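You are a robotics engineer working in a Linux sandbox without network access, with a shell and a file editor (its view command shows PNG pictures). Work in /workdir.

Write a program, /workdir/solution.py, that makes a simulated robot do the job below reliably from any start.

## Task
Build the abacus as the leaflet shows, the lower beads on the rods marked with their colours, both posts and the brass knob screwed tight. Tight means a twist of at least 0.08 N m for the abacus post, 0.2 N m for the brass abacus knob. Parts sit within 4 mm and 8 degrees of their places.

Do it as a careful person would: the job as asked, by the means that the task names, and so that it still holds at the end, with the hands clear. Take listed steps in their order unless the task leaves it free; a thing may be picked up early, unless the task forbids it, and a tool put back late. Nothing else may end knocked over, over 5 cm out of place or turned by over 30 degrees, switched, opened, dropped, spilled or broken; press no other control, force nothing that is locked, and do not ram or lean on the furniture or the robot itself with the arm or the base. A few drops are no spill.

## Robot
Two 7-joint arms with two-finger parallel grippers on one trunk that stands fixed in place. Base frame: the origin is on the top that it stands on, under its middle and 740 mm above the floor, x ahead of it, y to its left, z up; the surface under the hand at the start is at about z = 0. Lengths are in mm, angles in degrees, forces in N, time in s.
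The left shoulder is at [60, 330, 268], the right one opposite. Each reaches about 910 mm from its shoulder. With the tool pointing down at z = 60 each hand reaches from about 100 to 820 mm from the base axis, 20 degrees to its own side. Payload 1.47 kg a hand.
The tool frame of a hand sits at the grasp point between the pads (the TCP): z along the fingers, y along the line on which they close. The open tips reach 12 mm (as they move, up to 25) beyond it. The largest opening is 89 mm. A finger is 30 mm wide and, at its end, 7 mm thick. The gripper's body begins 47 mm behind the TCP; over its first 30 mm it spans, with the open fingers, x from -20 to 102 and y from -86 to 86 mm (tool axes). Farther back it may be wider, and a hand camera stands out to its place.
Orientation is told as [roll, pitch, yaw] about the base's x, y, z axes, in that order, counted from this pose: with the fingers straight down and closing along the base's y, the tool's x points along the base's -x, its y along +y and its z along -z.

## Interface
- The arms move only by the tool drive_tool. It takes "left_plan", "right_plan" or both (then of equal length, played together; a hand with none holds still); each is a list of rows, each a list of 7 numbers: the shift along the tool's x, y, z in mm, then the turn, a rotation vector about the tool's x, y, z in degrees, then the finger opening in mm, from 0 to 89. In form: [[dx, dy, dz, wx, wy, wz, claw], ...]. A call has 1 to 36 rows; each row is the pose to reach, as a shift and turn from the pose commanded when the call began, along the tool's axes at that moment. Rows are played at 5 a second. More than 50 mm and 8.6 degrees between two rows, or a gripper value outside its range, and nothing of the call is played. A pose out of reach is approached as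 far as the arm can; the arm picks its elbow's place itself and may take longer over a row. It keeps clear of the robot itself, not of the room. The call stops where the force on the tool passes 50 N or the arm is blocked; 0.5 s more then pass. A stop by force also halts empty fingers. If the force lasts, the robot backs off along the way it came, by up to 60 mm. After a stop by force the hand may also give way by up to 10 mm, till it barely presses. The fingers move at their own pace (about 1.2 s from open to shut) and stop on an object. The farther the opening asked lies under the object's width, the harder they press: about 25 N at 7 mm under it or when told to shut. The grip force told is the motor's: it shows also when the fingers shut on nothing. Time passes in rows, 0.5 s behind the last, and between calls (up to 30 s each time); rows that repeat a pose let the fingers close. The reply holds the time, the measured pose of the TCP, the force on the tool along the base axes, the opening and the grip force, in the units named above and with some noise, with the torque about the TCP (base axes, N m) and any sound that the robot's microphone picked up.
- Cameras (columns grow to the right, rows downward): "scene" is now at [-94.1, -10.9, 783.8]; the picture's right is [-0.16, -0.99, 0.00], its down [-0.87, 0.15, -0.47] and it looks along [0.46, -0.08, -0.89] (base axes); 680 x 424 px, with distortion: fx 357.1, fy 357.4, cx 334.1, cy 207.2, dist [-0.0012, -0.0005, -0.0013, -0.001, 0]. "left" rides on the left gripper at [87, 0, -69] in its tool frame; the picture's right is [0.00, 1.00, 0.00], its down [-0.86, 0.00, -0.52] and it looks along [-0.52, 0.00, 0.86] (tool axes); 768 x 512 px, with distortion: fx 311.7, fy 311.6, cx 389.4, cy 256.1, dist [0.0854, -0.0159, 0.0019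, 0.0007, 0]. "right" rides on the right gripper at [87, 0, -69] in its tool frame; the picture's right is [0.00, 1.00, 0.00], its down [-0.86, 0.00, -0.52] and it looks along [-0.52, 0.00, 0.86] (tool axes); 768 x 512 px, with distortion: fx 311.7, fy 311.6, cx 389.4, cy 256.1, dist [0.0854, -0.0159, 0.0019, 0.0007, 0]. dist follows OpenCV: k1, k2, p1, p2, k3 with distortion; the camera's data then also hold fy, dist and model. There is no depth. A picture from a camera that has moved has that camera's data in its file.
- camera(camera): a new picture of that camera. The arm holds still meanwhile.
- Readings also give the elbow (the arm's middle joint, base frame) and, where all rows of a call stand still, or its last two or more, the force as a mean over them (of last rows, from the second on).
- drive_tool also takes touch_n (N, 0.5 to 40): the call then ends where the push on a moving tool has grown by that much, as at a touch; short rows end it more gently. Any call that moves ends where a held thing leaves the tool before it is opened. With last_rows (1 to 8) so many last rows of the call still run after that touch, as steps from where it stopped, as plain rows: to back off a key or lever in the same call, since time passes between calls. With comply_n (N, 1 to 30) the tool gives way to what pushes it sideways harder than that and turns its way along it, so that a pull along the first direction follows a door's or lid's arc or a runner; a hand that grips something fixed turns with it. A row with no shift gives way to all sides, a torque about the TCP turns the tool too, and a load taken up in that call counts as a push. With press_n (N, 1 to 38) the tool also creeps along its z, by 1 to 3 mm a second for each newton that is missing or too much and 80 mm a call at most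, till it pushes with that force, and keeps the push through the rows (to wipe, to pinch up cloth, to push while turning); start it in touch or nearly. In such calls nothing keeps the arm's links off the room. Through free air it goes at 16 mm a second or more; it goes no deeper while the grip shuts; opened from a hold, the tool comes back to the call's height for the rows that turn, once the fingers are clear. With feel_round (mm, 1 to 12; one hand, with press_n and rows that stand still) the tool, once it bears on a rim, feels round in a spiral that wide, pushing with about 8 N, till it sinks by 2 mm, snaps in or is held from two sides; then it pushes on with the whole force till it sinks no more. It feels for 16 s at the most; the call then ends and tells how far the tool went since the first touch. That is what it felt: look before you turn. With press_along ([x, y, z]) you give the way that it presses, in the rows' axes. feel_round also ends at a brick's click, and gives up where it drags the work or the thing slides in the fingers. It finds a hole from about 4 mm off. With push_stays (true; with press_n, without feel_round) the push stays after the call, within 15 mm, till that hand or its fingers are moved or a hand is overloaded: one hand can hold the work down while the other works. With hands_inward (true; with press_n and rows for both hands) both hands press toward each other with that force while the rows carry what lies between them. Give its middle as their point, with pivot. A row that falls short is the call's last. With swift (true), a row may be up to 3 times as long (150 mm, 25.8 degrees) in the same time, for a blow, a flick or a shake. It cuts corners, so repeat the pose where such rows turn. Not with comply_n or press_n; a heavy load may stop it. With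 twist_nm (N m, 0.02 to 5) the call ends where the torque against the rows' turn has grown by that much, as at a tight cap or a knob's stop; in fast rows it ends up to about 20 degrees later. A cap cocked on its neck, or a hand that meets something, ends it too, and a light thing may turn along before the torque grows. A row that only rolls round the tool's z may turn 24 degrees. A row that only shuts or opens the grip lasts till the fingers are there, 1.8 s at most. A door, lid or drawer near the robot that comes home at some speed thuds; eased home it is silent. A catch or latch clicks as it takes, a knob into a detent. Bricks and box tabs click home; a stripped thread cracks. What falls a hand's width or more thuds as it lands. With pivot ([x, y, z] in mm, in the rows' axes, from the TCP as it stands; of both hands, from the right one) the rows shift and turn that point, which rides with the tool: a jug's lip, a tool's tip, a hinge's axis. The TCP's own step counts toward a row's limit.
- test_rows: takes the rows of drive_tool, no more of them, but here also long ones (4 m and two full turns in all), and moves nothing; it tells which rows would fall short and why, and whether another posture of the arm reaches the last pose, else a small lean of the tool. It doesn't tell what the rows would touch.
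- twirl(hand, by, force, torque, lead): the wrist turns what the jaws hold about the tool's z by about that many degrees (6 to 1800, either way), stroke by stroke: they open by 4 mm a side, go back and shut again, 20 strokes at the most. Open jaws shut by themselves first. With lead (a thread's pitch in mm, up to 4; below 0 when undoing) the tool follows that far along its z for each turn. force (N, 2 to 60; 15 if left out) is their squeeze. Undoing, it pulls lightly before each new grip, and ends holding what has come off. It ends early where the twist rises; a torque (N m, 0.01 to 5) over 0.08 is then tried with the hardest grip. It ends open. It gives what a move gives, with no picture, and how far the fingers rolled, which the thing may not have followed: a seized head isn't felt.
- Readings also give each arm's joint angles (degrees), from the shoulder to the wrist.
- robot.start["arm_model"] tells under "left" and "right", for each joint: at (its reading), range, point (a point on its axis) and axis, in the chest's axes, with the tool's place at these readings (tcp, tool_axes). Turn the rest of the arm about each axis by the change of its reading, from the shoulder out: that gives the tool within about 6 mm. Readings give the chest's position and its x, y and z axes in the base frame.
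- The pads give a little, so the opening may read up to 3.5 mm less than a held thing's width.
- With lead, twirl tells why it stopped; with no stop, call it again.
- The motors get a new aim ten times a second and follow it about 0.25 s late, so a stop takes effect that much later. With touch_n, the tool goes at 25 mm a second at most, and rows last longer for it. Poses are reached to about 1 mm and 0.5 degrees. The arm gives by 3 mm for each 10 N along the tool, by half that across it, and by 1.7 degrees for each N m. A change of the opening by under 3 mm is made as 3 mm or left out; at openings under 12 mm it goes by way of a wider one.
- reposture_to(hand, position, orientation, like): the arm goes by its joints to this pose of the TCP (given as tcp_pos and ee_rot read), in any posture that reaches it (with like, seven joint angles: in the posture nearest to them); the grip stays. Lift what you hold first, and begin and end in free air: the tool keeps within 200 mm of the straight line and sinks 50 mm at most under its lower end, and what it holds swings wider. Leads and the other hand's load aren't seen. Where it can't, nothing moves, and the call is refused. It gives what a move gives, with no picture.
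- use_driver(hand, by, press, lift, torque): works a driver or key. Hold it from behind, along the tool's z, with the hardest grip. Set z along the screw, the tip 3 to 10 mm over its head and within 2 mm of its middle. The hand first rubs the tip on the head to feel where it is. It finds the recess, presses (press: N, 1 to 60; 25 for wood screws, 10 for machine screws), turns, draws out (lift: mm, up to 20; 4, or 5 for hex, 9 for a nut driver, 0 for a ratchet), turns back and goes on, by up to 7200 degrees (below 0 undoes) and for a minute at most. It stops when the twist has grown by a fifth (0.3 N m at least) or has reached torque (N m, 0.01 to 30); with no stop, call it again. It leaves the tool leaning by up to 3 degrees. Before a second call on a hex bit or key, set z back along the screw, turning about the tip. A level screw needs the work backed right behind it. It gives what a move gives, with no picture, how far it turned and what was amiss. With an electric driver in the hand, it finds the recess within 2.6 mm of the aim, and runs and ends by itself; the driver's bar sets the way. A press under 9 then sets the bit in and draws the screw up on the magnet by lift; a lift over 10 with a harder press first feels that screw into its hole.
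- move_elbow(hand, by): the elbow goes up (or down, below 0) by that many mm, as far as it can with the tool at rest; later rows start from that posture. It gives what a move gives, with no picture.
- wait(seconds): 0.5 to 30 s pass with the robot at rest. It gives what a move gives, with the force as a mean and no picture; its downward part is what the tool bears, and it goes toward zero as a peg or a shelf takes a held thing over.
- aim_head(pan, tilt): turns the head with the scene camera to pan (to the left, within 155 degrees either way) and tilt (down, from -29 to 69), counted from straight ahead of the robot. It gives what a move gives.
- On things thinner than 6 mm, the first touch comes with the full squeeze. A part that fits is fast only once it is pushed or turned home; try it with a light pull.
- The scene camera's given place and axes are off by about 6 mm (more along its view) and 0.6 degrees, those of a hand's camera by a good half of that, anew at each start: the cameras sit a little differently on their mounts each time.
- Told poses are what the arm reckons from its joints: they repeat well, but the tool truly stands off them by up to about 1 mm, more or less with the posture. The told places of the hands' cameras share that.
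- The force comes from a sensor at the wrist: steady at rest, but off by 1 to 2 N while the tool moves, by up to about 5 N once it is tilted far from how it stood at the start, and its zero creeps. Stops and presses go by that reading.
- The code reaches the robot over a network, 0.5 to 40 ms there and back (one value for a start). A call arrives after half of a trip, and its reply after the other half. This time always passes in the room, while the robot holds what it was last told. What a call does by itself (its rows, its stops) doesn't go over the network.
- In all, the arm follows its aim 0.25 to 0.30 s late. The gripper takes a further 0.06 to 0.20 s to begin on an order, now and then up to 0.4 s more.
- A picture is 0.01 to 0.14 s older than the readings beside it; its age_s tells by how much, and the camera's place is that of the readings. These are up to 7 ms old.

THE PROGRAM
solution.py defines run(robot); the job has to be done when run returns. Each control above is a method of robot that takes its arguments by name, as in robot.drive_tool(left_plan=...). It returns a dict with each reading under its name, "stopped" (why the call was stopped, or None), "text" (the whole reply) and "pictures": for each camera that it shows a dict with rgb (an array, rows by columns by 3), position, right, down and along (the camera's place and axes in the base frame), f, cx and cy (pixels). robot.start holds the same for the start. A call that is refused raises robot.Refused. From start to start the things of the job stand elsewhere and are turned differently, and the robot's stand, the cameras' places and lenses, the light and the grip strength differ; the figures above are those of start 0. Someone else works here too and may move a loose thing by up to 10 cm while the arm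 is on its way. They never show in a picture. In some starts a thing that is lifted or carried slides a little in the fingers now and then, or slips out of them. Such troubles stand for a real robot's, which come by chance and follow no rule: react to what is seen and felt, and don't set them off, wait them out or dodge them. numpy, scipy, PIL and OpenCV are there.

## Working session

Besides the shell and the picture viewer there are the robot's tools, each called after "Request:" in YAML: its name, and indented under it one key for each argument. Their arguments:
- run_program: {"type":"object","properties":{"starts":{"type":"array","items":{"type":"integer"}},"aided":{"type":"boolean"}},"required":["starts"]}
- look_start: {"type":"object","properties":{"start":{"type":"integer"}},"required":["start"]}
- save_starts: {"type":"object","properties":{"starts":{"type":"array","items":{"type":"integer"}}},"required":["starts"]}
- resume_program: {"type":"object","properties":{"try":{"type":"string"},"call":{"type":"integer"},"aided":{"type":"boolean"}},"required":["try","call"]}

Start 0 reads:
clock: 0.0
left_tcp_pos: [387.2, 253.8, 339.3]
left_ee_rot: [-0.1, -0.1, 0.1]
left_force: [0.0, 0.0, 0.0]
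left_wrist_torque: [0.0, 0.0, 0.0]
left_finger_gap: 88.8
left_gripper_force: 0.1
left_joint angles: [82.1, -47.1, -44.5, 122.7, -31.0, 94.1, -134.0]
left_elbow: [70.9, 522.1, 495.2]
right_tcp_pos: [459.8, -52.5, 272.6]
right_ee_rot: [0.0, 0.0, -0.1]
right_force: [0.0, 0.0, 0.0]
right_wrist_torque: [0.0, 0.0, 0.0]
right_finger_gap: 88.8
right_gripper_force: 0.1
right_joint angles: [29.7, 1.9, 5.2, 107.4, -0.2, 70.8, -145.0]
right_elbow: [111.0, -294.9, 559.1]
chest position: [-0.0, -0.1, 268.0]
chest axes: [[1.0, -0.0004, 0.0], [0.0004, 1.0, 0.0], [0.0, 0.0, 1.0]]
head pan, tilt: [-9.4, 62.2]
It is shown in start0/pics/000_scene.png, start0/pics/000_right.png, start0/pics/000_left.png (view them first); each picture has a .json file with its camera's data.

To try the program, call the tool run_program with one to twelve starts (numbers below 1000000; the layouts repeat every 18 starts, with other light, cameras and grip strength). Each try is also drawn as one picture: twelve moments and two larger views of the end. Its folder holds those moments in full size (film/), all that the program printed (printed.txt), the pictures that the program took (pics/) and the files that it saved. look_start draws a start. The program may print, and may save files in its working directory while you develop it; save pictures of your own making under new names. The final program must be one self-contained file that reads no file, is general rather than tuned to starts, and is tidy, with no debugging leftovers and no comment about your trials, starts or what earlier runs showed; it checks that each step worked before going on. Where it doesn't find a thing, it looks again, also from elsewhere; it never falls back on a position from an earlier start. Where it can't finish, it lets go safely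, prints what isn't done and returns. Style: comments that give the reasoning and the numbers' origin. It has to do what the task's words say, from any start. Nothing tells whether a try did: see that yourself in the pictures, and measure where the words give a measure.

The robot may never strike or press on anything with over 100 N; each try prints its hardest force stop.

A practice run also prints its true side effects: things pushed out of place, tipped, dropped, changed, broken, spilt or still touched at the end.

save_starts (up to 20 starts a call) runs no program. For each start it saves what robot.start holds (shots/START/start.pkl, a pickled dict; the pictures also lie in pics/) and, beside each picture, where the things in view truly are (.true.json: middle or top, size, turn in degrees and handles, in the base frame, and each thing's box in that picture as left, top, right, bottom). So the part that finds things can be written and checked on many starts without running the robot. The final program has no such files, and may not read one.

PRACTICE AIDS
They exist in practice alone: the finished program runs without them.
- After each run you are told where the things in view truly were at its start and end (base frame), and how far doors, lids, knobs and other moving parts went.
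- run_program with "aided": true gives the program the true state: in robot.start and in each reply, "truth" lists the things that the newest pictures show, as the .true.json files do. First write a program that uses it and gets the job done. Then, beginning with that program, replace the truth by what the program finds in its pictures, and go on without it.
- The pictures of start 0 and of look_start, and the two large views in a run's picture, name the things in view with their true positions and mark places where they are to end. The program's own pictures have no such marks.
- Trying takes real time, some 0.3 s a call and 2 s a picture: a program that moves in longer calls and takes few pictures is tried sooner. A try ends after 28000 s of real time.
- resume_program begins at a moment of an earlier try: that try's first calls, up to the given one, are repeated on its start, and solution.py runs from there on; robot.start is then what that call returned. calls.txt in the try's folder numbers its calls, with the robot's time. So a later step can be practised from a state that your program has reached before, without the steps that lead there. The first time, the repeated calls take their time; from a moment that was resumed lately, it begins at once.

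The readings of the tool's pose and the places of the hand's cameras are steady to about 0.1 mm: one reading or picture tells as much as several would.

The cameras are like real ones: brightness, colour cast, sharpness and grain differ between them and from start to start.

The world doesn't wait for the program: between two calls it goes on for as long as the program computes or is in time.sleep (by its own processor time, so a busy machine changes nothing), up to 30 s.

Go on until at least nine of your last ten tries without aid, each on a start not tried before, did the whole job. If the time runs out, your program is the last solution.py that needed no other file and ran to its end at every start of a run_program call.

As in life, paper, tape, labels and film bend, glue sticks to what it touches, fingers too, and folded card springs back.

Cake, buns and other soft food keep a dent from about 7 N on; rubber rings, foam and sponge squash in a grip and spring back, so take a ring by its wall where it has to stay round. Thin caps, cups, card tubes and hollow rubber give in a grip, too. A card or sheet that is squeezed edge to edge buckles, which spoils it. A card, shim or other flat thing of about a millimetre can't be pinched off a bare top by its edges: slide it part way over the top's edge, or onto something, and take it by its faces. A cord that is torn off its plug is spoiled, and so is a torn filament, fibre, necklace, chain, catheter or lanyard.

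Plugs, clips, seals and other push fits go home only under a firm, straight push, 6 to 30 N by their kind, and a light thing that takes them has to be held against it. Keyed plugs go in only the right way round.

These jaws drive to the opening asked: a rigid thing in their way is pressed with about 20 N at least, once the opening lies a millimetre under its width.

```bash
cd /workdir; ls -laR . | head -50; cat start0/pics/*.json; nproc; free -g; python3 -c "import cv2, scipy, numpy; print(cv2.__version__, scipy.__version__, numpy.__version__)"; pip list 2>/dev/null
```

```text
.:
total 16
drwxr-xr-x  4 agent agent 4096 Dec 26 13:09 .
drwxr-xr-x 22 root  root  4096 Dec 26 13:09 ..
drwxr-xr-x  2 agent agent 4096 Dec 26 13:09 pics
drwxr-xr-x  3 agent agent 4096 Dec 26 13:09 start0

./pics:
total 8
drwxr-xr-x 2 agent agent 4096 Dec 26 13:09 .
drwxr-xr-x 4 agent agent 4096 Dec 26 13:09 ..

./start0:
total 12
drwxr-xr-x 3 agent agent 4096 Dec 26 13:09 .
drwxr-xr-x 4 agent agent 4096 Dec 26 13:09 ..
drwxr-xr-x 2 agent agent 4096 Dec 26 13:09 pics

./start0/pics:
total 1472
drwxr-xr-x 2 agent agent   4096 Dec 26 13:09 .
drwxr-xr-x 3 agent agent   4096 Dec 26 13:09 ..
-rw-r--r-- 1 agent agent    270 Jan  1  1970 000_left.json
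-rw-r--r-- 1 agent agent 593022 Jan  1  1970 000_left.png
-rw-r--r-- 1 agent agent    266 Jan  1  1970 000_right.json
-rw-r--r-- 1 agent agent 445113 Jan  1  1970 000_right.png
-rw-r--r-- 1 agent agent    274 Jan  1  1970 000_scene.json
-rw-r--r-- 1 agent agent 445262 Jan  1  1970 000_scene.png
{"position": [301.4, 253.9, 408.3], "right": [-0.0007, 1.0, 0.0006], "down": [0.8552, 0.0003, 0.5183], "along": [0.5183, 0.0008, -0.8552], "f": 311.7, "cx": 389.4, "cy": 256.1, "fy": 311.6, "dist": [0.0854, -0.0159, 0.0019, 0.0007, 0], "model": "radial", "age_s": 0.112}{"position": [373.7, -52.9, 341.7], "right": [0.0018, 1.0, 0.0012], "down": [0.856, -0.0021, 0.517], "along": [0.517, 0.0001, -0.856], "f": 311.7, "cx": 389.4, "cy": 256.1, "fy": 311.6, "dist": [0.0854, -0.0159, 0.0019, 0.0007, 0], "model": "radial", "age_s": 0.104}{"position": [-94.1, -10.9, 783.8], "right": [-0.1642, -0.9864, 0.0], "down": [-0.873, 0.1453, -0.4657], "along": [0.4593, -0.0765, -0.885], "f": 357.1, "cx": 334.1, "cy": 207.2, "fy": 357.4, "dist": [-0.0012, -0.0005, -0.0013, -0.001, 0], "model": "radial", "age_s": 0.112}2
               total        used        free      shared  buff/cache   available
Mem:               3           0           3           0           0           3
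Swap:              0           0           0
4.12.0 1.16.1 2.3.5
```

View /workdir/start0/pics/000_scene.png

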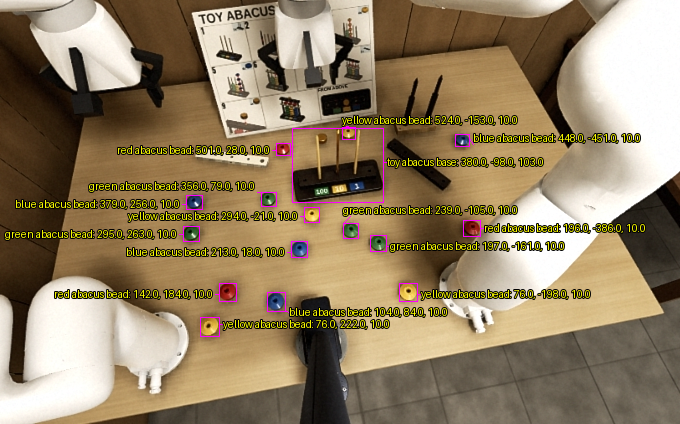

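View /workdir/start0/pics/000_right.png

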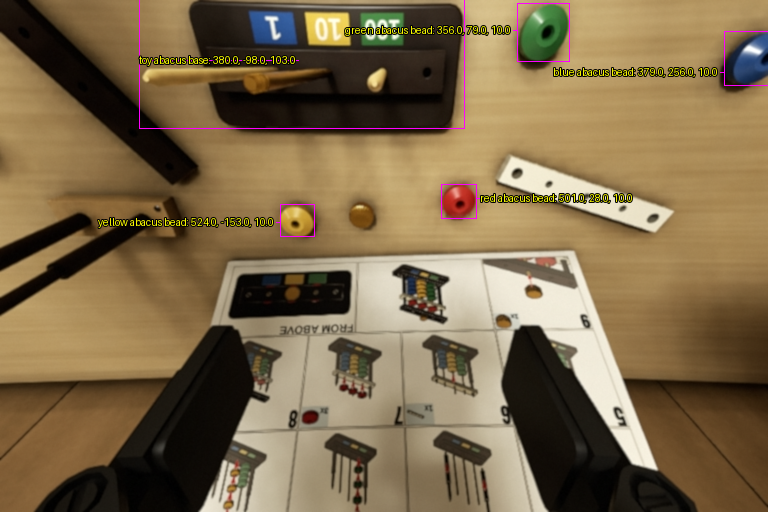

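View /workdir/start0/pics/000_left.png

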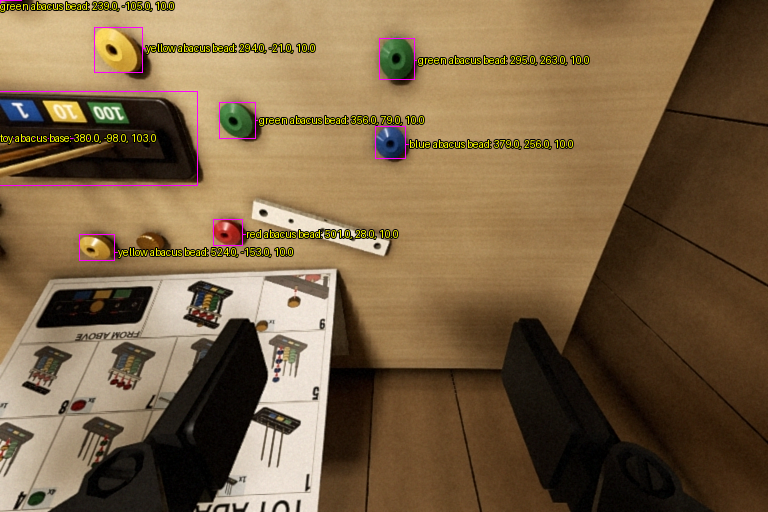

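Request:
save_starts:
  starts: [0,1,2,3,4,5,6,7,8,9,10,11,12,13,14,15,16,17]

```text
shots/0: start.pkl, pics/000_scene.true.json, pics/000_right.true.json, pics/000_left.true.json
shots/1: start.pkl, pics/000_scene.true.json, pics/000_right.true.json, pics/000_left.true.json
shots/2: start.pkl, pics/000_scene.true.json, pics/000_right.true.json, pics/000_left.true.json
shots/3: start.pkl, pics/000_scene.true.json, pics/000_right.true.json, pics/000_left.true.json
shots/4: start.pkl, pics/000_scene.true.json, pics/000_right.true.json, pics/000_left.true.json
shots/5: start.pkl, pics/000_scene.true.json, pics/000_right.true.json, pics/000_left.true.json
shots/6: start.pkl, pics/000_scene.true.json, pics/000_right.true.json, pics/000_left.true.json
shots/7: start.pkl, pics/000_scene.true.json, pics/000_right.true.json, pics/000_left.true.json
shots/8: start.pkl, pics/000_scene.true.json, pics/000_right.true.json, pics/000_left.true.json
shots/9: start.pkl, pics/000_scene.true.json, pics/000_right.true.json, pics/000_left.true.json
shots/10: start.pkl, pics/000_scene.true.json, pics/000_right.true.json, pics/000_left.true.json
shots/11: start.pkl, pics/000_scene.true.json, pics/000_right.true.json, pics/000_left.true.json
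shots/12: start.pkl, pics/000_scene.true.json, pics/000_right.true.json, pics/000_left.true.json
shots/13: start.pkl, pics/000_scene.true.json, pics/000_right.true.json, pics/000_left.true.json
shots/14: start.pkl, pics/000_scene.true.json, pics/000_right.true.json, pics/000_left.true.json
shots/15: start.pkl, pics/000_scene.true.json, pics/000_right.true.json, pics/000_left.true.json
shots/16: start.pkl, pics/000_scene.true.json, pics/000_right.true.json, pics/000_left.true.json
shots/17: start.pkl, pics/000_scene.true.json, pics/000_right.true.json, pics/000_left.true.json
```

Request:
look_start:
  start: 1

```text
clock: 0.0
left_tcp_pos: [364.6, 285.5, 310.9]
left_ee_rot: [0.0, 0.0, 0.0]
left_force: [0.0, 0.0, 0.0]
left_wrist_torque: [0.0, 0.0, 0.0]
left_finger_gap: 88.9
left_gripper_force: 0.0
left_joint angles: [64.7, -47.0, -38.1, 131.9, -26.8, 88.5, -142.6]
left_elbow: [10.1, 512.0, 498.0]
right_tcp_pos: [458.3, -68.9, 248.0]
right_ee_rot: [-0.1, 0.0, 0.0]
right_force: [0.0, 0.0, 0.0]
right_wrist_torque: [0.0, 0.0, 0.0]
right_finger_gap: 88.9
right_gripper_force: 0.0
right_joint angles: [27.9, 0.6, 5.4, 112.9, -0.1, 66.5, -146.7]
right_elbow: [107.0, -299.9, 560.1]
chest position: [-0.0, 0.1, 267.9]
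chest axes: [[1.0, 0.0, 0.0], [0.0, 1.0, 0.0], [0.0, 0.0, 1.0]]
head pan, tilt: [6.3, 58.6]
pictures: runs/002_start1/pics/000_scene.png, runs/002_start1/pics/000_right.png, runs/002_start1/pics/000_left.png
```

```bash
cd /workdir; ls shots/0/pics; cat shots/0/pics/000_scene.true.json; echo; cat shots/0/pics/000_right.true.json; python3 -c "
import pickle
s=pickle.load(open('shots/0/start.pkl','rb'))
for k,v in s.items():
    if k=='pictures':
        for c,p in v.items(): print(c,{kk:(vv if kk!='rgb' else vv.shape) for kk,vv in p.items()})
    else: print(repr(k),v)
"
```

```text
000_left.json
000_left.png
000_left.true.json
000_right.json
000_right.png
000_right.true.json
000_scene.json
000_scene.png
000_scene.true.json
{"time_s": 0.0, "things": [{"name": "toy abacus base", "centre": [380.0, -98.0, 103.0], "size": [220.0, 90.0, 206.0], "yaw": -90.0, "tilt": 0, "foot_top_z": [0.0, 206.0], "box": [292, 128, 383, 202]}, {"name": "green abacus bead", "centre": [197.0, -161.0, 10.0], "size": [36.0, 34.0, 20.0], "yaw": -179.0, "tilt": 0, "foot_top_z": [0.0, 20.0], "box": [370, 235, 386, 251]}, {"name": "green abacus bead", "centre": [356.0, 79.0, 10.0], "size": [36.0, 34.0, 20.0], "yaw": -21.0, "tilt": 0, "foot_top_z": [0.0, 20.0], "box": [261, 192, 276, 206]}, {"name": "green abacus bead", "centre": [239.0, -105.0, 10.0], "size": [36.0, 34.0, 20.0], "yaw": -108.0, "tilt": 0, "foot_top_z": [0.0, 20.0], "box": [343, 223, 358, 238]}, {"name": "green abacus bead", "centre": [295.0, 263.0, 10.0], "size": [36.0, 34.0, 20.0], "yaw": 117.0, "tilt": 0, "foot_top_z": [0.0, 20.0], "box": [183, 226, 199, 241]}, {"name": "yellow abacus bead", "centre": [76.0, -198.0, 10.0], "size": [36.0, 34.0, 20.0], "yaw": -72.0, "tilt": 0, "foot_top_z": [0.0, 20.0], "box": [399, 283, 417, 301]}, {"name":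 "yellow abacus bead", "centre": [294.0, -21.0, 10.0], "size": [36.0, 34.0, 20.0], "yaw": 100.0, "tilt": 0, "foot_top_z": [0.0, 20.0], "box": [304, 207, 319, 222]}, {"name": "yellow abacus bead", "centre": [524.0, -153.0, 10.0], "size": [36.0, 34.0, 20.0], "yaw": -136.0, "tilt": 0, "foot_top_z": [0.0, 20.0], "box": [342, 127, 355, 139]}, {"name": "yellow abacus bead", "centre": [76.0, 222.0, 10.0], "size": [36.0, 34.0, 20.0], "yaw": 172.0, "tilt": 0, "foot_top_z": [0.0, 20.0], "box": [200, 317, 219, 336]}, {"name": "blue abacus bead", "centre": [104.0, 84.0, 10.0], "size": [36.0, 34.0, 20.0], "yaw": -24.0, "tilt": 0, "foot_top_z": [0.0, 20.0], "box": [267, 292, 285, 311]}, {"name": "blue abacus bead", "centre": [448.0, -451.0, 10.0], "size": [36.0, 34.0, 20.0], "yaw": 137.0, "tilt": 0, "foot_top_z": [0.0, 20.0], "box": [455, 134, 469, 146]}, {"name": "blue abacus bead", "centre": [213.0, 18.0, 10.0], "size": [36.0, 34.0, 20.0], "yaw": -172.0, "tilt": 0, "foot_top_z": [0.0, 20.0], "box": [291, 241, 307, 257]}, {"name": "blue abacus bead", "centre": [379.0, 256.0, 10.0], "size": [36.0, 34.0, 20.0], "yaw": -140.0, "tilt": 0, "foot_top_z": [0.0, 20.0], "box": [186, 195, 202, 209]}, {"name": "red abacus bead", "centre": [196.0, -386.0, 10.0], "size": [36.0, 34.0, 20.0], "yaw": 123.0, "tilt": 0, "foot_top_z": [0.0, 20.0], "box": [463, 220, 480, 236]}, {"name": "red abacus bead", "centre": [142.0, 184.0, 10.0], "size": [36.0, 34.0, 20.0], "yaw": -100.0, "tilt": 0, "foot_top_z": [0.0, 20.0], "box": [219, 283, 236, 301]}, {"name": "red abacus bead", "centre": [501.0, 28.0, 10.0], "size": [36.0, 34.0, 20.0], "yaw": 97.0, "tilt": 0, "foot_top_z": [0.0, 20.0], "box": [276, 143, 290, 155]}]}
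{"time_s": 0.0, "things": [{"name": "toy abacus base", "centre": [380.0, -98.0, 103.0], "size": [220.0, 90.0, 206.0], "yaw": -90.0, "tilt": 0, "foot_top_z": [0.0, 206.0], "box": [139, -4, 464, 128]}, {"name": "green abacus bead", "centre": [197.0, -161.0, 10.0], "size": [36.0, 34.0, 20.0], "yaw": -179.0, "tilt": 0, "foot_top_z": [0.0, 20.0]}, {"name": "green abacus bead", "centre": [356.0, 79.0, 10.0], "size": [36.0, 34.0, 20.0], "yaw": -21.0, "tilt": 0, "foot_top_z": [0.0, 20.0], "box": [517, 3, 569, 61]}, {"name": "green abacus bead", "centre": [239.0, -105.0, 10.0], "size": [36.0, 34.0, 20.0], "yaw": -108.0, "tilt": 0, "foot_top_z": [0.0, 20.0]}, {"name": "green abacus bead", "centre": [295.0, 263.0, 10.0], "size": [36.0, 34.0, 20.0], "yaw": 117.0, "tilt": 0, "foot_top_z": [0.0, 20.0]}, {"name": "yellow abacus bead", "centre": [76.0, -198.0, 10.0], "size": [36.0, 34.0, 20.0], "yaw": -72.0, "tilt": 0, "foot_top_z": [0.0, 20.0]}, {"name": "yellow abacus bead", "centre": [294.0, -21.0, 10.0], "size": [36.0, 34.0, 20.0], "yaw": 100.0, "tilt": 0, "foot_top_z": [0.0, 20.0]}, {"name": "yellow abacus bead", "centre": [524.0, -153.0, 10.0], "size": [36.0, 34.0, 20.0], "yaw": -136.0, "tilt": 0, "foot_top_z": [0.0, 20.0], "box": [280, 204, 314, 236]}, {"name": "yellow abacus bead", "centre": [76.0, 222.0, 10.0], "size": [36.0, 34.0, 20.0], "yaw": 172.0, "tilt": 0, "foot_top_z": [0.0, 20.0]}, {"name": "blue abacus bead", "centre": [104.0, 84.0, 10.0], "size": [36.0, 34.0, 20.0], "yaw": -24.0, "tilt": 0, "foot_top_z": [0.0, 20.0]}, {"name": "blue abacus bead", "centre": [448.0, -451.0, 10.0], "size": [36.0, 34.0, 20.0], "yaw": 137.0, "tilt": 0, "foot_top_z": [0.0, 20.0]}, {"name": "blue abacus bead", "centre": [213.0, 18.0, 10.0], "size": [36.0, 34.0, 20.0], "yaw": -172.0, "tilt":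 0, "foot_top_z": [0.0, 20.0]}, {"name": "blue abacus bead", "centre": [379.0, 256.0, 10.0], "size": [36.0, 34.0, 20.0], "yaw": -140.0, "tilt": 0, "foot_top_z": [0.0, 20.0], "box": [724, 31, 790, 85]}, {"name": "red abacus bead", "centre": [196.0, -386.0, 10.0], "size": [36.0, 34.0, 20.0], "yaw": 123.0, "tilt": 0, "foot_top_z": [0.0, 20.0]}, {"name": "red abacus bead", "centre": [142.0, 184.0, 10.0], "size": [36.0, 34.0, 20.0], "yaw": -100.0, "tilt": 0, "foot_top_z": [0.0, 20.0]}, {"name": "red abacus bead", "centre": [501.0, 28.0, 10.0], "size": [36.0, 34.0, 20.0], "yaw": 97.0, "tilt": 0, "foot_top_z": [0.0, 20.0], "box": [441, 184, 476, 218]}]}'stopped' None
'text' clock: 0.0
left_tcp_pos: [387.2, 253.8, 339.3]
left_ee_rot: [-0.1, -0.1, 0.1]
left_force: [0.0, 0.0, 0.0]
left_wrist_torque: [0.0, 0.0, 0.0]
left_finger_gap: 88.8
left_gripper_force: 0.1
left_joint angles: [82.1, -47.1, -44.5, 122.7, -31.0, 94.1, -134.0]
left_elbow: [70.9, 522.1, 495.2]
right_tcp_pos: [459.8, -52.5, 272.6]
right_ee_rot: [0.0, 0.0, -0.1]
right_force: [0.0, 0.0, 0.0]
right_wrist_torque: [0.0, 0.0, 0.0]
right_finger_gap: 88.8
right_gripper_force: 0.1
right_joint angles: [29.7, 1.9, 5.2, 107.4, -0.2, 70.8, -145.0]
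right_elbow: [111.0, -294.9, 559.1]
chest position: [-0.0, -0.1, 268.0]
chest axes: [[1.0, -0.0004, 0.0], [0.0004, 1.0, 0.0], [0.0, 0.0, 1.0]]
head pan, tilt: [-9.4, 62.2]
'clock' 0.0
'left_tcp_pos' [387.2, 253.8, 339.3]
'left_ee_rot' [-0.1, -0.1, 0.1]
'left_force' [0.0, 0.0, 0.0]
'left_wrist_torque' [0.0, 0.0, 0.0]
'left_finger_gap' 88.8
'left_gripper_force' 0.1
'left_joint angles' [82.1, -47.1, -44.5, 122.7, -31.0, 94.1, -134.0]
'left_elbow' [70.9, 522.1, 495.2]
'right_tcp_pos' [459.8, -52.5, 272.6]
'right_ee_rot' [0.0, 0.0, -0.1]
'right_force' [0.0, 0.0, 0.0]
'right_wrist_torque' [0.0, 0.0, 0.0]
'right_finger_gap' 88.8
'right_gripper_force' 0.1
'right_joint angles' [29.7, 1.9, 5.2, 107.4, -0.2, 70.8, -145.0]
'right_elbow' [111.0, -294.9, 559.1]
'chest position' [-0.0, -0.1, 268.0]
'chest axes' [[1.0, -0.0004, 0.0], [0.0004, 1.0, 0.0], [0.0, 0.0, 1.0]]
'head pan, tilt' [-9.4, 62.2]
scene {'position': array([-94.1, -10.9, 783.8]), 'right': array([-0.1642, -0.9864,  0.    ]), 'down': array([-0.873 ,  0.1453, -0.4657]), 'along': array([ 0.4593, -0.0765, -0.885 ]), 'f': 357.1, 'cx': 334.1, 'cy': 207.2, 'fy': 357.4, 'dist': array([-0.0012, -0.0005, -0.0013, -0.001 ,  0.    ]), 'model': 'radial', 'age_s': 0.112, 'rgb': (424, 680, 3)}
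right {'position': array([373.7, -52.9, 341.7]), 'right': array([0.0018, 1.    , 0.0012]), 'down': array([ 0.856 , -0.0021,  0.517 ]), 'along': array([ 5.17e-01,  1.00e-04, -8.56e-01]), 'f': 311.7, 'cx': 389.4, 'cy': 256.1, 'fy': 311.6, 'dist': array([ 0.0854, -0.0159,  0.0019,  0.0007,  0.    ]), 'model': 'radial', 'age_s': 0.104, 'rgb': (512, 768, 3)}
left {'position': array([301.4, 253.9, 408.3]), 'right': array([-7.e-04,  1.e+00,  6.e-04]), 'down': array([8.552e-01, 3.000e-04, 5.183e-01]), 'along': array([ 5.183e-01,  8.000e-04, -8.552e-01]), 'f': 311.7, 'cx': 389.4, 'cy': 256.1, 'fy': 311.6, 'dist': array([ 0.0854, -0.0159,  0.0019,  0.0007,  0.    ]), 'model': 'radial', 'age_s': 0.112, 'rgb': (512, 768, 3)}
'arm_model' {'left': {'at': [82.14, -47.12, -44.5, 122.66, -31.02, 94.07, -134.05], 'range': [[-175.0, 175.0], [-116.0, 118.0], [-175.0, 175.0], [-3.0, 181.0], [-175.0, 175.0], [-95.0, 178.0], [-175.0, 175.0]], 'point': [[60.0, 330.0, 0.0], [60.0, 330.0, 0.0], [30.6, 542.7, 199.4], [70.6, 522.5, 226.8], [333.7, 308.6, 318.0], [333.7, 308.6, 318.0], [386.8, 254.0, 221.1]], 'axis': [[0.0, 0.0, -1.0], [0.9906, 0.1368, 0.0], [0.1003, -0.7259, -0.6805], [0.6412, 0.5701, -0.5136], [-0.6946, 0.7158, -0.0727], [0.7176, 0.6964, 0.0004], [-0.0015, 0.001, 1.0]], 'slides': [False, False, False, False, False, False, False], 'tcp': [387.0, 253.8, 71.3], 'tool_axes': [[-1.0, -0.0017, -0.0015], [-0.0017, 1.0, -0.001], [0.0015, -0.001, -1.0]]}, 'right': {'at': [29.69, 1.88, 5.18, 107.37, -0.23, 70.78, -145.02], 'range': [[-175.0, 175.0], [-116.0, 118.0], [-175.0, 175.0], [-3.0, 181.0], [-175.0, 175.0], [-95.0, 178.0], [-175.0, 175.0]], 'point': [[60.0, -330.0, 0.0], [60.0, -330.0, 0.0], [68.3, -325.3, 292.9], [111.4, -295.3, 291.2], [397.6, -95.7, 251.5], [397.6, -95.7, 251.5],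 [459.9, -52.3, 154.5]], 'axis': [[0.0, 0.0, 1.0], [-0.4953, 0.8687, 0.0], [0.0284, 0.0162, 0.9995], [-0.5716, 0.8205, 0.003], [0.7741, 0.5405, -0.3295], [-0.5727, 0.8198, -0.0008], [0.0002, -0.0008, -1.0]], 'slides': [False, False, False, False, False, False, False], 'tcp': [460.0, -52.4, 4.7], 'tool_axes': [[-1.0, 0.0007, -0.0002], [0.0007, 1.0, -0.0008], [0.0002, -0.0008, -1.0]]}}
```

View /workdir/runs/002_start1/pics/000_scene.png

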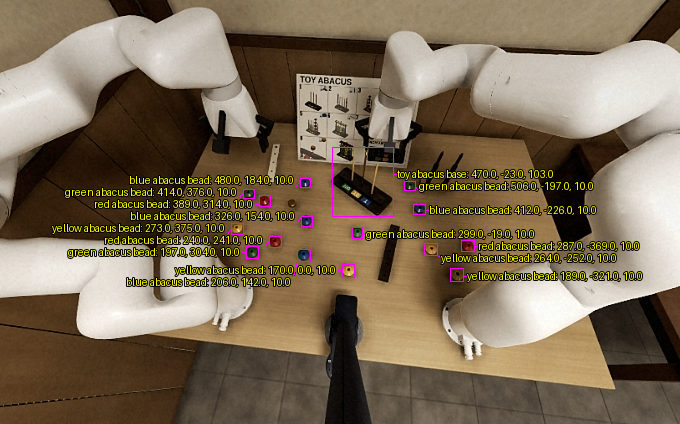

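```bash
cd /workdir; mkdir -p tmp; cat > tmp/mont.py <<'E'
import pickle,cv2,numpy as np,json
for k in range(3):
    ims=[]
    for i in range(6*k,6*k+6):
        s=pickle.load(open(f'shots/{i}/start.pkl','rb'))
        im=s['pictures']['scene']['rgb'][:,:,::-1].copy()
        cv2.putText(im,str(i),(5,25),0,1,(0,255,255),2)
        ims.append(im)
        t=json.load(open(f'shots/{i}/pics/000_scene.true.json'))['things']
        b=[x for x in t if 'base' in x['name']]
        print(i,len(t),set(x['name'] for x in t if 'bead' not in x['name']),[(x['centre'],x['yaw'],x['size']) for x in b], s['head pan, tilt'],s['left_tcp_pos'],s['right_tcp_pos'],s['chest position'])
    cv2.imwrite(f'tmp/m{k}.png',np.vstack([np.hstack(ims[j:j+2]) for j in (0,2,4)]))
E
python3 tmp/mont.py
```

```text
0 16 {'toy abacus base'} [([380.0, -98.0, 103.0], -90.0, [220.0, 90.0, 206.0])] [-9.4, 62.2] [387.2, 253.8, 339.3] [459.8, -52.5, 272.6] [-0.0, -0.1, 268.0]
1 16 {'toy abacus base'} [([470.0, -23.0, 103.0], -126.0, [220.0, 90.0, 206.0])] [6.3, 58.6] [364.6, 285.5, 310.9] [458.3, -68.9, 248.0] [-0.0, 0.1, 267.9]
2 16 {'toy abacus base', 'white abacus beam'} [([413.0, -140.0, 103.0], 97.0, [220.0, 90.0, 206.0])] [-12.4, 68.8] [366.8, 136.7, 319.0] [353.5, -168.7, 354.1] [-0.1, -0.1, 267.8]
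3 16 {'toy abacus base'} [([398.0, -176.0, 103.0], 6.0, [220.0, 90.0, 206.0])] [-16.9, 60.2] [482.8, 93.0, 284.5] [261.7, -676.1, 266.3] [-0.1, 0.1, 268.0]
4 16 {'toy abacus base', 'white abacus beam'} [([328.0, -121.0, 103.0], -164.0, [220.0, 90.0, 206.0])] [-8.5, 62.3] [410.7, 213.3, 296.7] [439.1, -147.7, 297.6] [-0.0, 0.1, 268.0]
5 16 {'toy abacus base', 'white abacus beam'} [([297.0, -86.0, 103.0], -91.0, [220.0, 90.0, 206.0])] [-5.5, 66.8] [485.9, 81.9, 246.3] [371.6, -276.0, 320.4] [-0.1, -0.0, 268.0]
6 16 {'toy abacus base'} [([344.0, -197.0, 103.0], -88.0, [220.0, 90.0, 206.0])] [-21.8, 61.5] [383.5, 78.9, 315.9] [377.8, -266.2, 347.6] [-0.1, 0.1, 267.9]
7 16 {'toy abacus base'} [([407.0, -99.0, 103.0], -89.0, [220.0, 90.0, 206.0])] [-8.6, 62.0] [581.2, 328.1, 255.7] [441.4, -138.7, 274.5] [0.0, -0.2, 268.1]
8 16 {'toy abacus base'} [([436.0, -206.0, 103.0], -94.0, [220.0, 90.0, 206.0])] [-27.3, 60.2] [390.0, 37.0, 333.7] [344.3, -310.8, 350.6] [0.2, 0.2, 268.0]
9 16 {'black abacus rail', 'toy abacus base', 'white abacus beam'} [([457.0, 389.0, 103.0], 180.0, [220.0, 90.0, 206.0])] [21.5, 59.5] [440.9, 494.3, 334.0] [387.8, 52.6, 294.4] [-0.1, 0.0, 267.9]
10 16 {'toy abacus base'} [([417.0, 26.0, 103.0], -85.0, [220.0, 90.0, 206.0])] [11.0, 64.7] [442.0, 482.3, 276.9] [389.5, 39.8, 350.5] [0.0, 0.0, 268.0]
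11 16 {'toy abacus base'} [([410.0, -80.0, 103.0], -90.0, [220.0, 90.0, 206.0])] [-2.5, 61.8] [410.7, 214.2, 281.8] [382.1, -83.5, 293.4] [0.1, 0.1, 268.1]
12 16 {'toy abacus base'} [([410.0, -80.0, 103.0], -90.0, [220.0, 90.0, 206.0])] [-4.7, 59.1] [454.2, 238.1, 259.6] [440.6, -142.5, 277.7] [0.1, -0.1, 267.9]
13 16 {'black abacus rail', 'toy abacus base', 'white abacus beam', 'abacus post'} [([344.0, -90.0, 103.0], -80.0, [220.0, 90.0, 206.0])] [-16.5, 65.7] [385.2, 71.3, 336.0] [424.9, -279.8, 322.8] [-0.1, 0.0, 268.0]
14 16 {'toy abacus base', 'white abacus beam'} [([425.0, -165.0, 103.0], -89.0, [220.0, 90.0, 206.0])] [-12.0, 61.2] [434.5, 159.4, 289.4] [437.8, -249.0, 271.7] [0.2, -0.0, 268.0]
15 16 {'toy abacus base'} [([388.0, -242.0, 103.0], 28.0, [220.0, 90.0, 206.0])] [-18.0, 57.7] [443.6, 129.6, 291.6] [377.3, -267.6, 329.6] [0.0, 0.0, 268.0]
16 16 {'toy abacus base'} [([416.0, -31.0, 103.0], 92.0, [220.0, 90.0, 206.0])] [8.3, 62.9] [354.6, 297.2, 346.5] [459.6, -54.3, 274.7] [0.1, -0.1, 268.0]
17 16 {'black abacus rail', 'toy abacus base', 'white abacus beam'} [([423.0, 152.0, 103.0], -83.0, [220.0, 90.0, 206.0])] [3.8, 61.4] [346.8, 446.6, 356.1] [389.2, 43.6, 339.6] [0.1, -0.0, 268.0]
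```

View /workdir/tmp/m0.png

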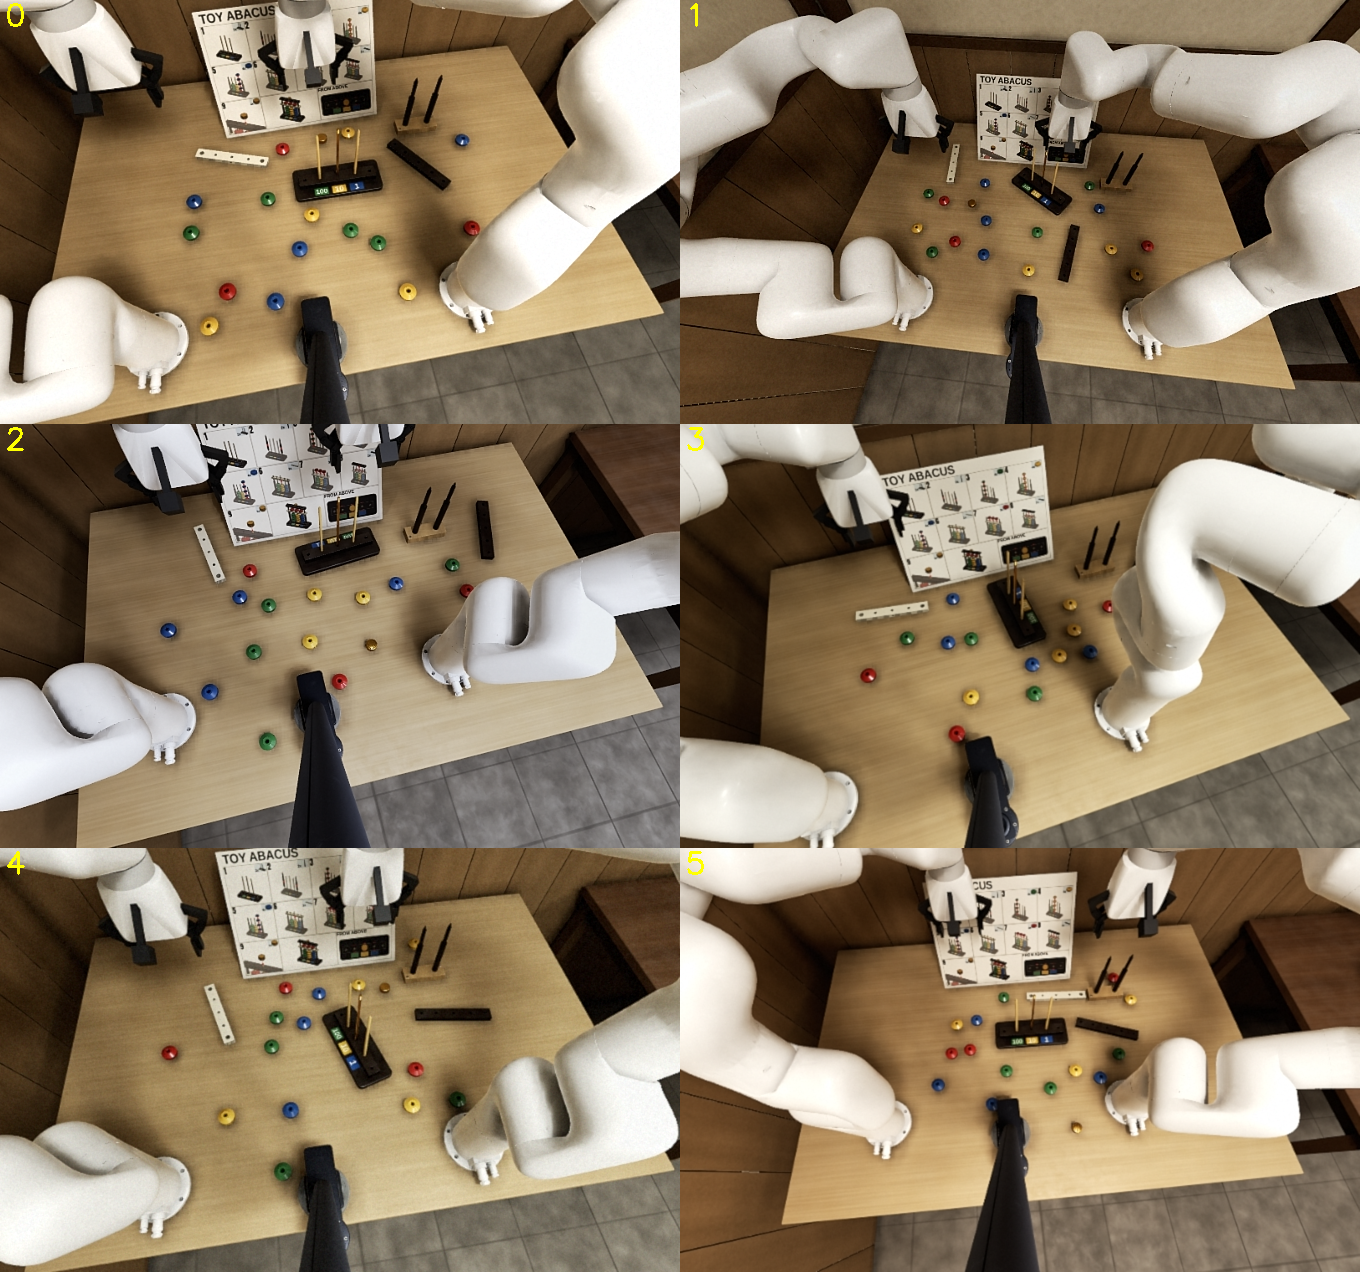

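View /workdir/tmp/m1.png

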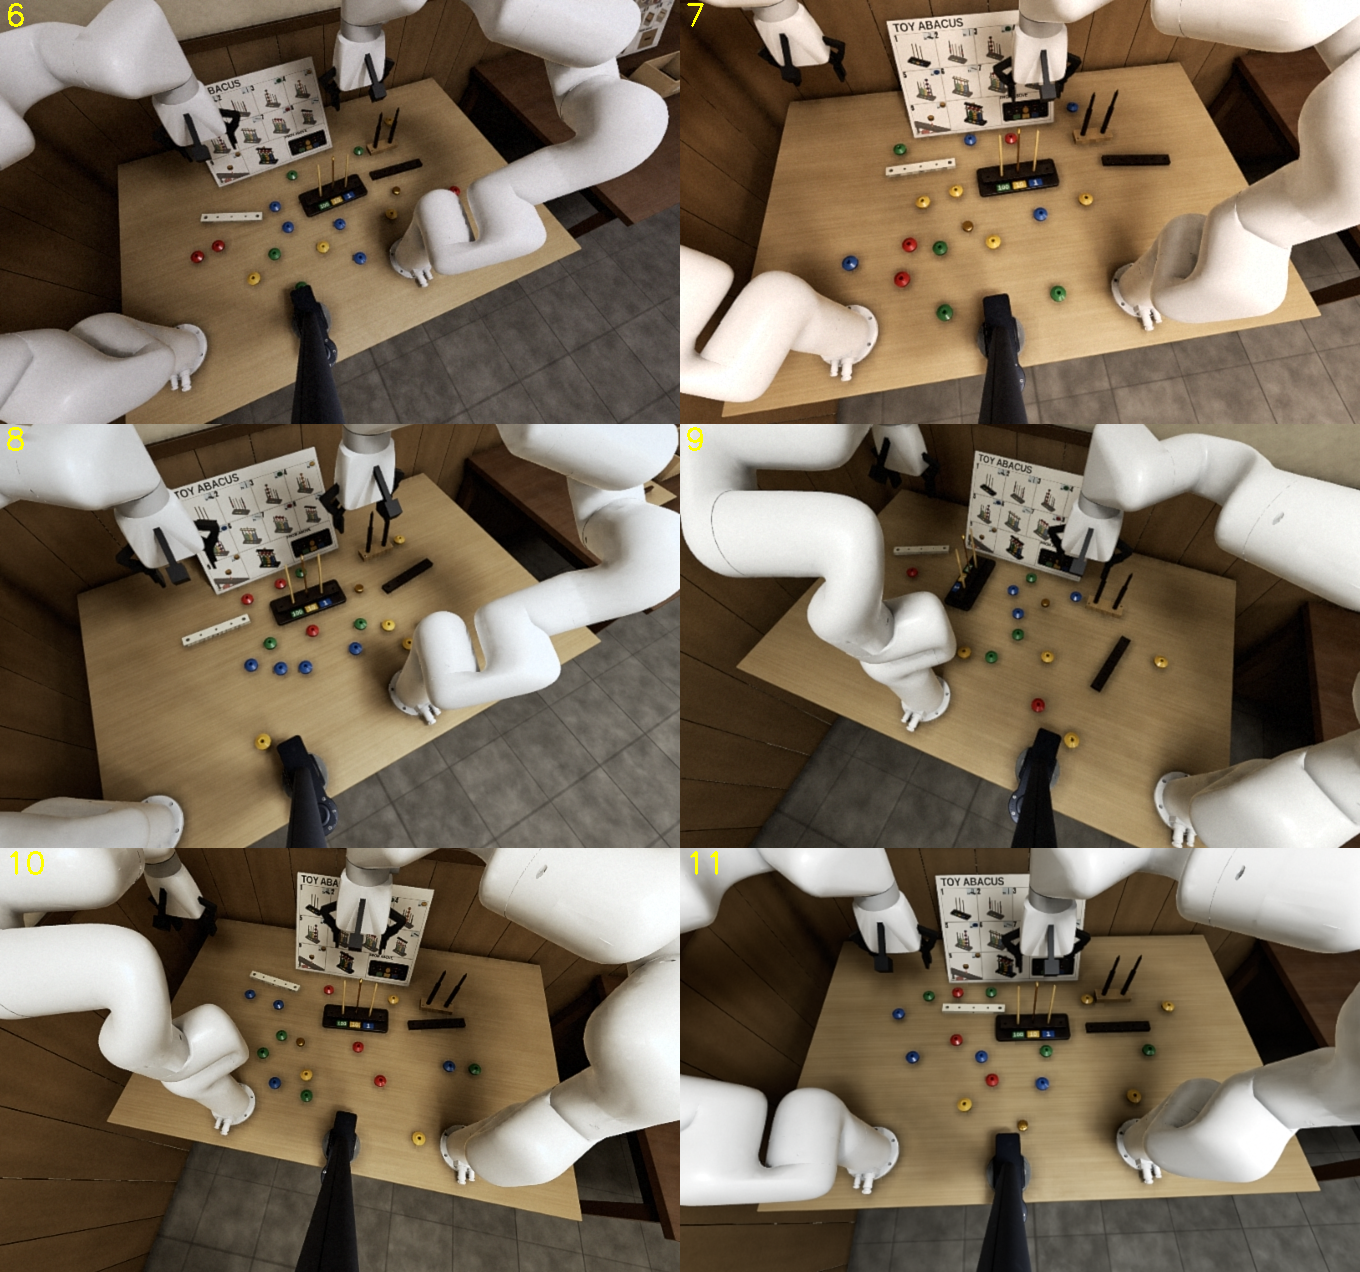

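View /workdir/tmp/m2.png

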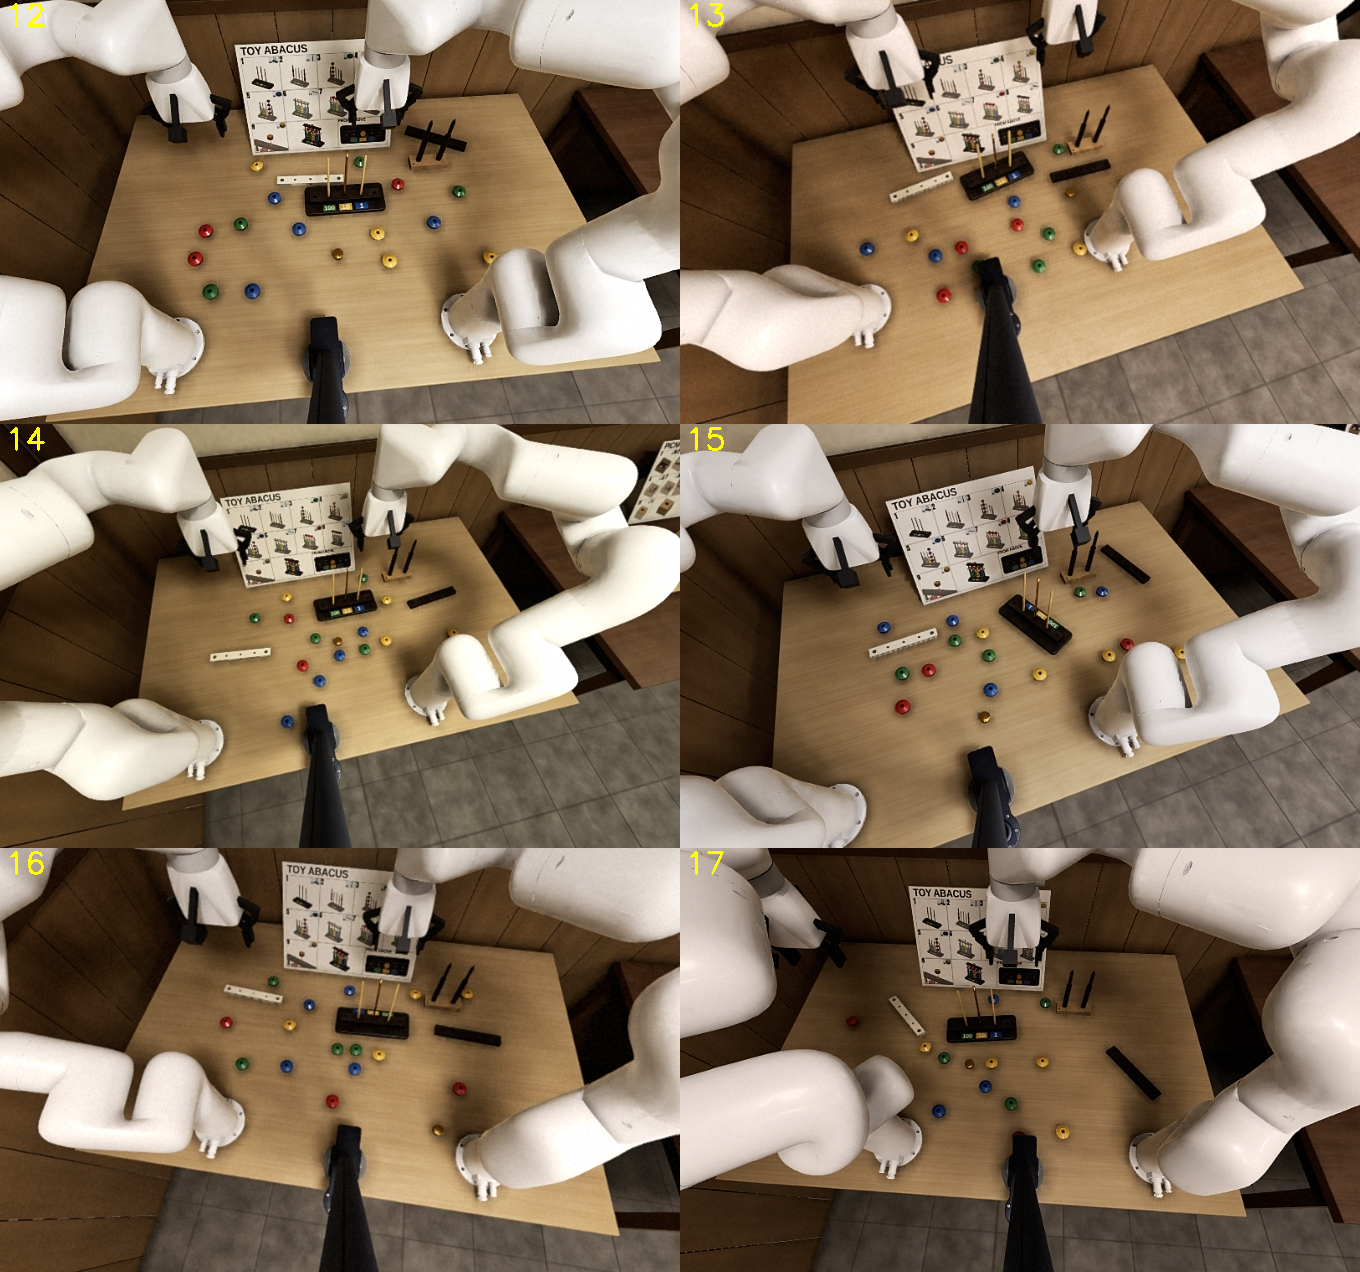

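```bash
cd /workdir; python3 - <<'E'
import json,glob
for i in range(18):
    seen={}
    for c in ('scene','left','right'):
        for x in json.load(open(f'shots/{i}/pics/000_{c}.true.json'))['things']:
            seen[(x['name'],tuple(x['centre']))]=x
    print(i,len(seen))
    for k,x in seen.items():
        if 'bead' not in k[0] and 'base' not in k[0]: print('   ',{a:b for a,b in x.items() if a!='box'})
    print('    ',' '.join(f"{k[0][0]}({k[1][0]:.0f},{k[1][1]:.0f})" for k in seen if 'bead' in k[0]))
E
```

```text
0 16
     g(197,-161) g(356,79) g(239,-105) g(295,263) y(76,-198) y(294,-21) y(524,-153) y(76,222) b(104,84) b(448,-451) b(213,18) b(379,256) r(196,-386) r(142,184) r(501,28)
1 16
     g(414,376) g(197,304) g(506,-197) g(299,-19) y(264,-252) y(189,-321) y(170,0) y(273,375) b(206,142) b(412,-226) b(480,184) b(326,154) r(287,-369) r(389,314) r(240,241)
2 16
    {'name': 'white abacus beam', 'centre': [483.0, 197.0, 6.0], 'size': [190.0, 26.0, 12.0], 'yaw': -167.0, 'tilt': 0, 'foot_top_z': [0.0, 12.0]}
     g(-32,118) g(178,119) g(302,-429) g(291,65) y(260,-172) y(296,-53) y(173,-17) b(331,133) b(281,-266) b(104,230) b(278,314) r(220,-439) r(62,-64) r(402,98)
3 16
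     g(396,116) g(159,-151) g(117,-533) g(346,-42) y(371,-323) y(292,-304) y(234,-240) y(194,-5) b(484,-23) b(223,-319) b(232,-169) b(353,17) r(334,-423) r(121,44) r(320,220)
4 16
    {'name': 'white abacus beam', 'centre': [473.0, 208.0, 6.0], 'size': [190.0, 26.0, 12.0], 'yaw': 16.0, 'tilt': 0, 'foot_top_z': [0.0, 12.0]}
     g(353,81) g(436,63) g(155,-323) g(56,78) y(157,-218) y(507,-160) y(628,-344) y(191,191) b(409,-4) b(185,50) b(495,-53) r(242,-249) r(526,33) r(373,326)
5 16
    {'name': 'white abacus beam', 'centre': [426.0, -182.0, 6.0], 'size': [190.0, 26.0, 12.0], 'yaw': 86.0, 'tilt': 0, 'foot_top_z': [0.0, 12.0]}
     g(180,-2) g(118,-121) g(203,-337) g(435,-13) y(163,-200) y(386,-418) y(347,140) b(357,78) b(135,-267) b(156,195) b(87,45) r(477,-383) r(257,102) r(251,157)
6 16
     g(218,40) g(469,-95) g(482,-351) g(94,-2) y(207,-341) y(571,-523) y(184,-100) y(169,115) b(236,-175) b(112,-188) b(286,-22) b(372,-5) r(205,-577) r(294,253) r(305,190)
7 16
     g(231,121) g(550,220) g(78,-142) g(75,118) y(312,-267) y(387,71) y(227,-9) y(367,160) b(555,18) b(638,-309) b(224,336) b(286,-140) r(543,-100) r(166,213) r(250,195)
8 16
     g(547,-232) g(295,-306) g(204,-461) g(357,-53) y(523,-586) y(254,-374) y(178,-392) y(118,58) b(273,-50) b(233,-255) b(319,16) b(246,-110) r(338,-175) r(528,-47) r(537,-158)
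9 16
    {'name': 'white abacus beam', 'centre': [522.0, 613.0, 6.0], 'size': [190.0, 26.0, 12.0], 'yaw': 115.0, 'tilt': 0, 'foot_top_z': [0.0, 12.0]}
    {'name': 'black abacus rail', 'centre': [341.0, -103.0, 7.0], 'size': [190.0, 30.0, 14.0], 'yaw': -14.0, 'tilt': 0, 'foot_top_z': [0.0, 14.0]}
     g(544,211) g(230,217) g(327,174) g(308,512) y(393,-232) y(96,-57) y(289,70) y(215,294) b(525,53) b(474,248) b(396,201) r(148,48) r(418,588)
10 16
     g(232,293) g(122,125) g(305,-366) g(304,252) y(520,-91) y(186,141) y(62,-207) y(257,411) b(420,296) b(300,-288) b(443,406) b(142,228) r(210,-83) r(311,1) r(516,138)
11 16
     g(545,44) g(535,239) g(321,-408) g(327,-114) y(507,-257) y(473,-504) y(183,-334) y(174,111) b(315,70) b(227,-95) b(319,264) b(469,324) r(242,40) r(371,144) r(547,149)
12 16
     g(535,-140) g(354,202) g(407,-404) g(177,263) y(295,-155) y(205,-427) y(218,-173) y(545,166) b(429,114) b(316,-310) b(170,164) b(327,49) r(447,-237) r(341,292) r(265,309)
13 16
    {'name': 'white abacus beam', 'centre': [369.0, 137.0, 6.0], 'size': [190.0, 26.0, 12.0], 'yaw': 98.0, 'tilt': 0, 'foot_top_z': [0.0, 12.0]}
    {'name': 'black abacus rail', 'centre': [287.0, -341.0, 7.0], 'size': [190.0, 30.0, 14.0], 'yaw': -90.0, 'tilt': 0, 'foot_top_z': [0.0, 14.0]}
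    {'name': 'abacus post', 'centre': [370.0, -360.0, 94.0], 'size': [16.0, 16.0, 170.0], 'yaw': -90.0, 'tilt': 0, 'foot_top_z': [9.0, 179.0]}
     g(120,-180) g(42,-125) g(380,-302) g(85,30) y(55,-247) y(222,187) b(147,135) b(219,311) b(242,-115) r(170,-104) r(38,133) r(150,62)
14 16
    {'name': 'white abacus beam', 'centre': [305.0, 209.0, 6.0], 'size': [190.0, 26.0, 12.0], 'yaw': 85.0, 'tilt': 0, 'foot_top_z': [0.0, 12.0]}
     g(436,156) g(532,-261) g(242,-188) g(314,-37) y(257,-265) y(237,-496) y(415,-316) y(501,36) b(237,-103) b(306,-199) b(166,-25) b(67,88) r(227,19) r(409,39)
15 16
     g(403,-8) g(327,-86) g(451,-415) g(348,148) y(166,-587) y(230,-197) y(221,-396) y(401,-89) b(511,178) b(431,-481) b(471,-17) b(229,-62) r(238,-463) r(255,159) r(335,79)
16 16
     g(317,8) g(528,301) g(312,61) g(226,318) y(566,-318) y(309,-58) y(542,-155) y(371,213) b(237,193) b(527,51) b(453,169) b(257,5) r(239,-282) r(155,52) r(353,404)
17 16
    {'name': 'white abacus beam', 'centre': [461.0, 404.0, 6.0], 'size': [190.0, 26.0, 12.0], 'yaw': 44.0, 'tilt': 0, 'foot_top_z': [0.0, 12.0]}
    {'name': 'black abacus rail', 'centre': [299.0, -306.0, 7.0], 'size': [190.0, 30.0, 14.0], 'yaw': 38.0, 'tilt': 0, 'foot_top_z': [0.0, 14.0]}
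     g(265,400) g(180,42) g(537,-48) g(311,252) y(315,-42) y(110,-99) y(303,109) y(345,317) b(226,118) b(543,125) b(147,238) r(87,14) r(428,573)
```

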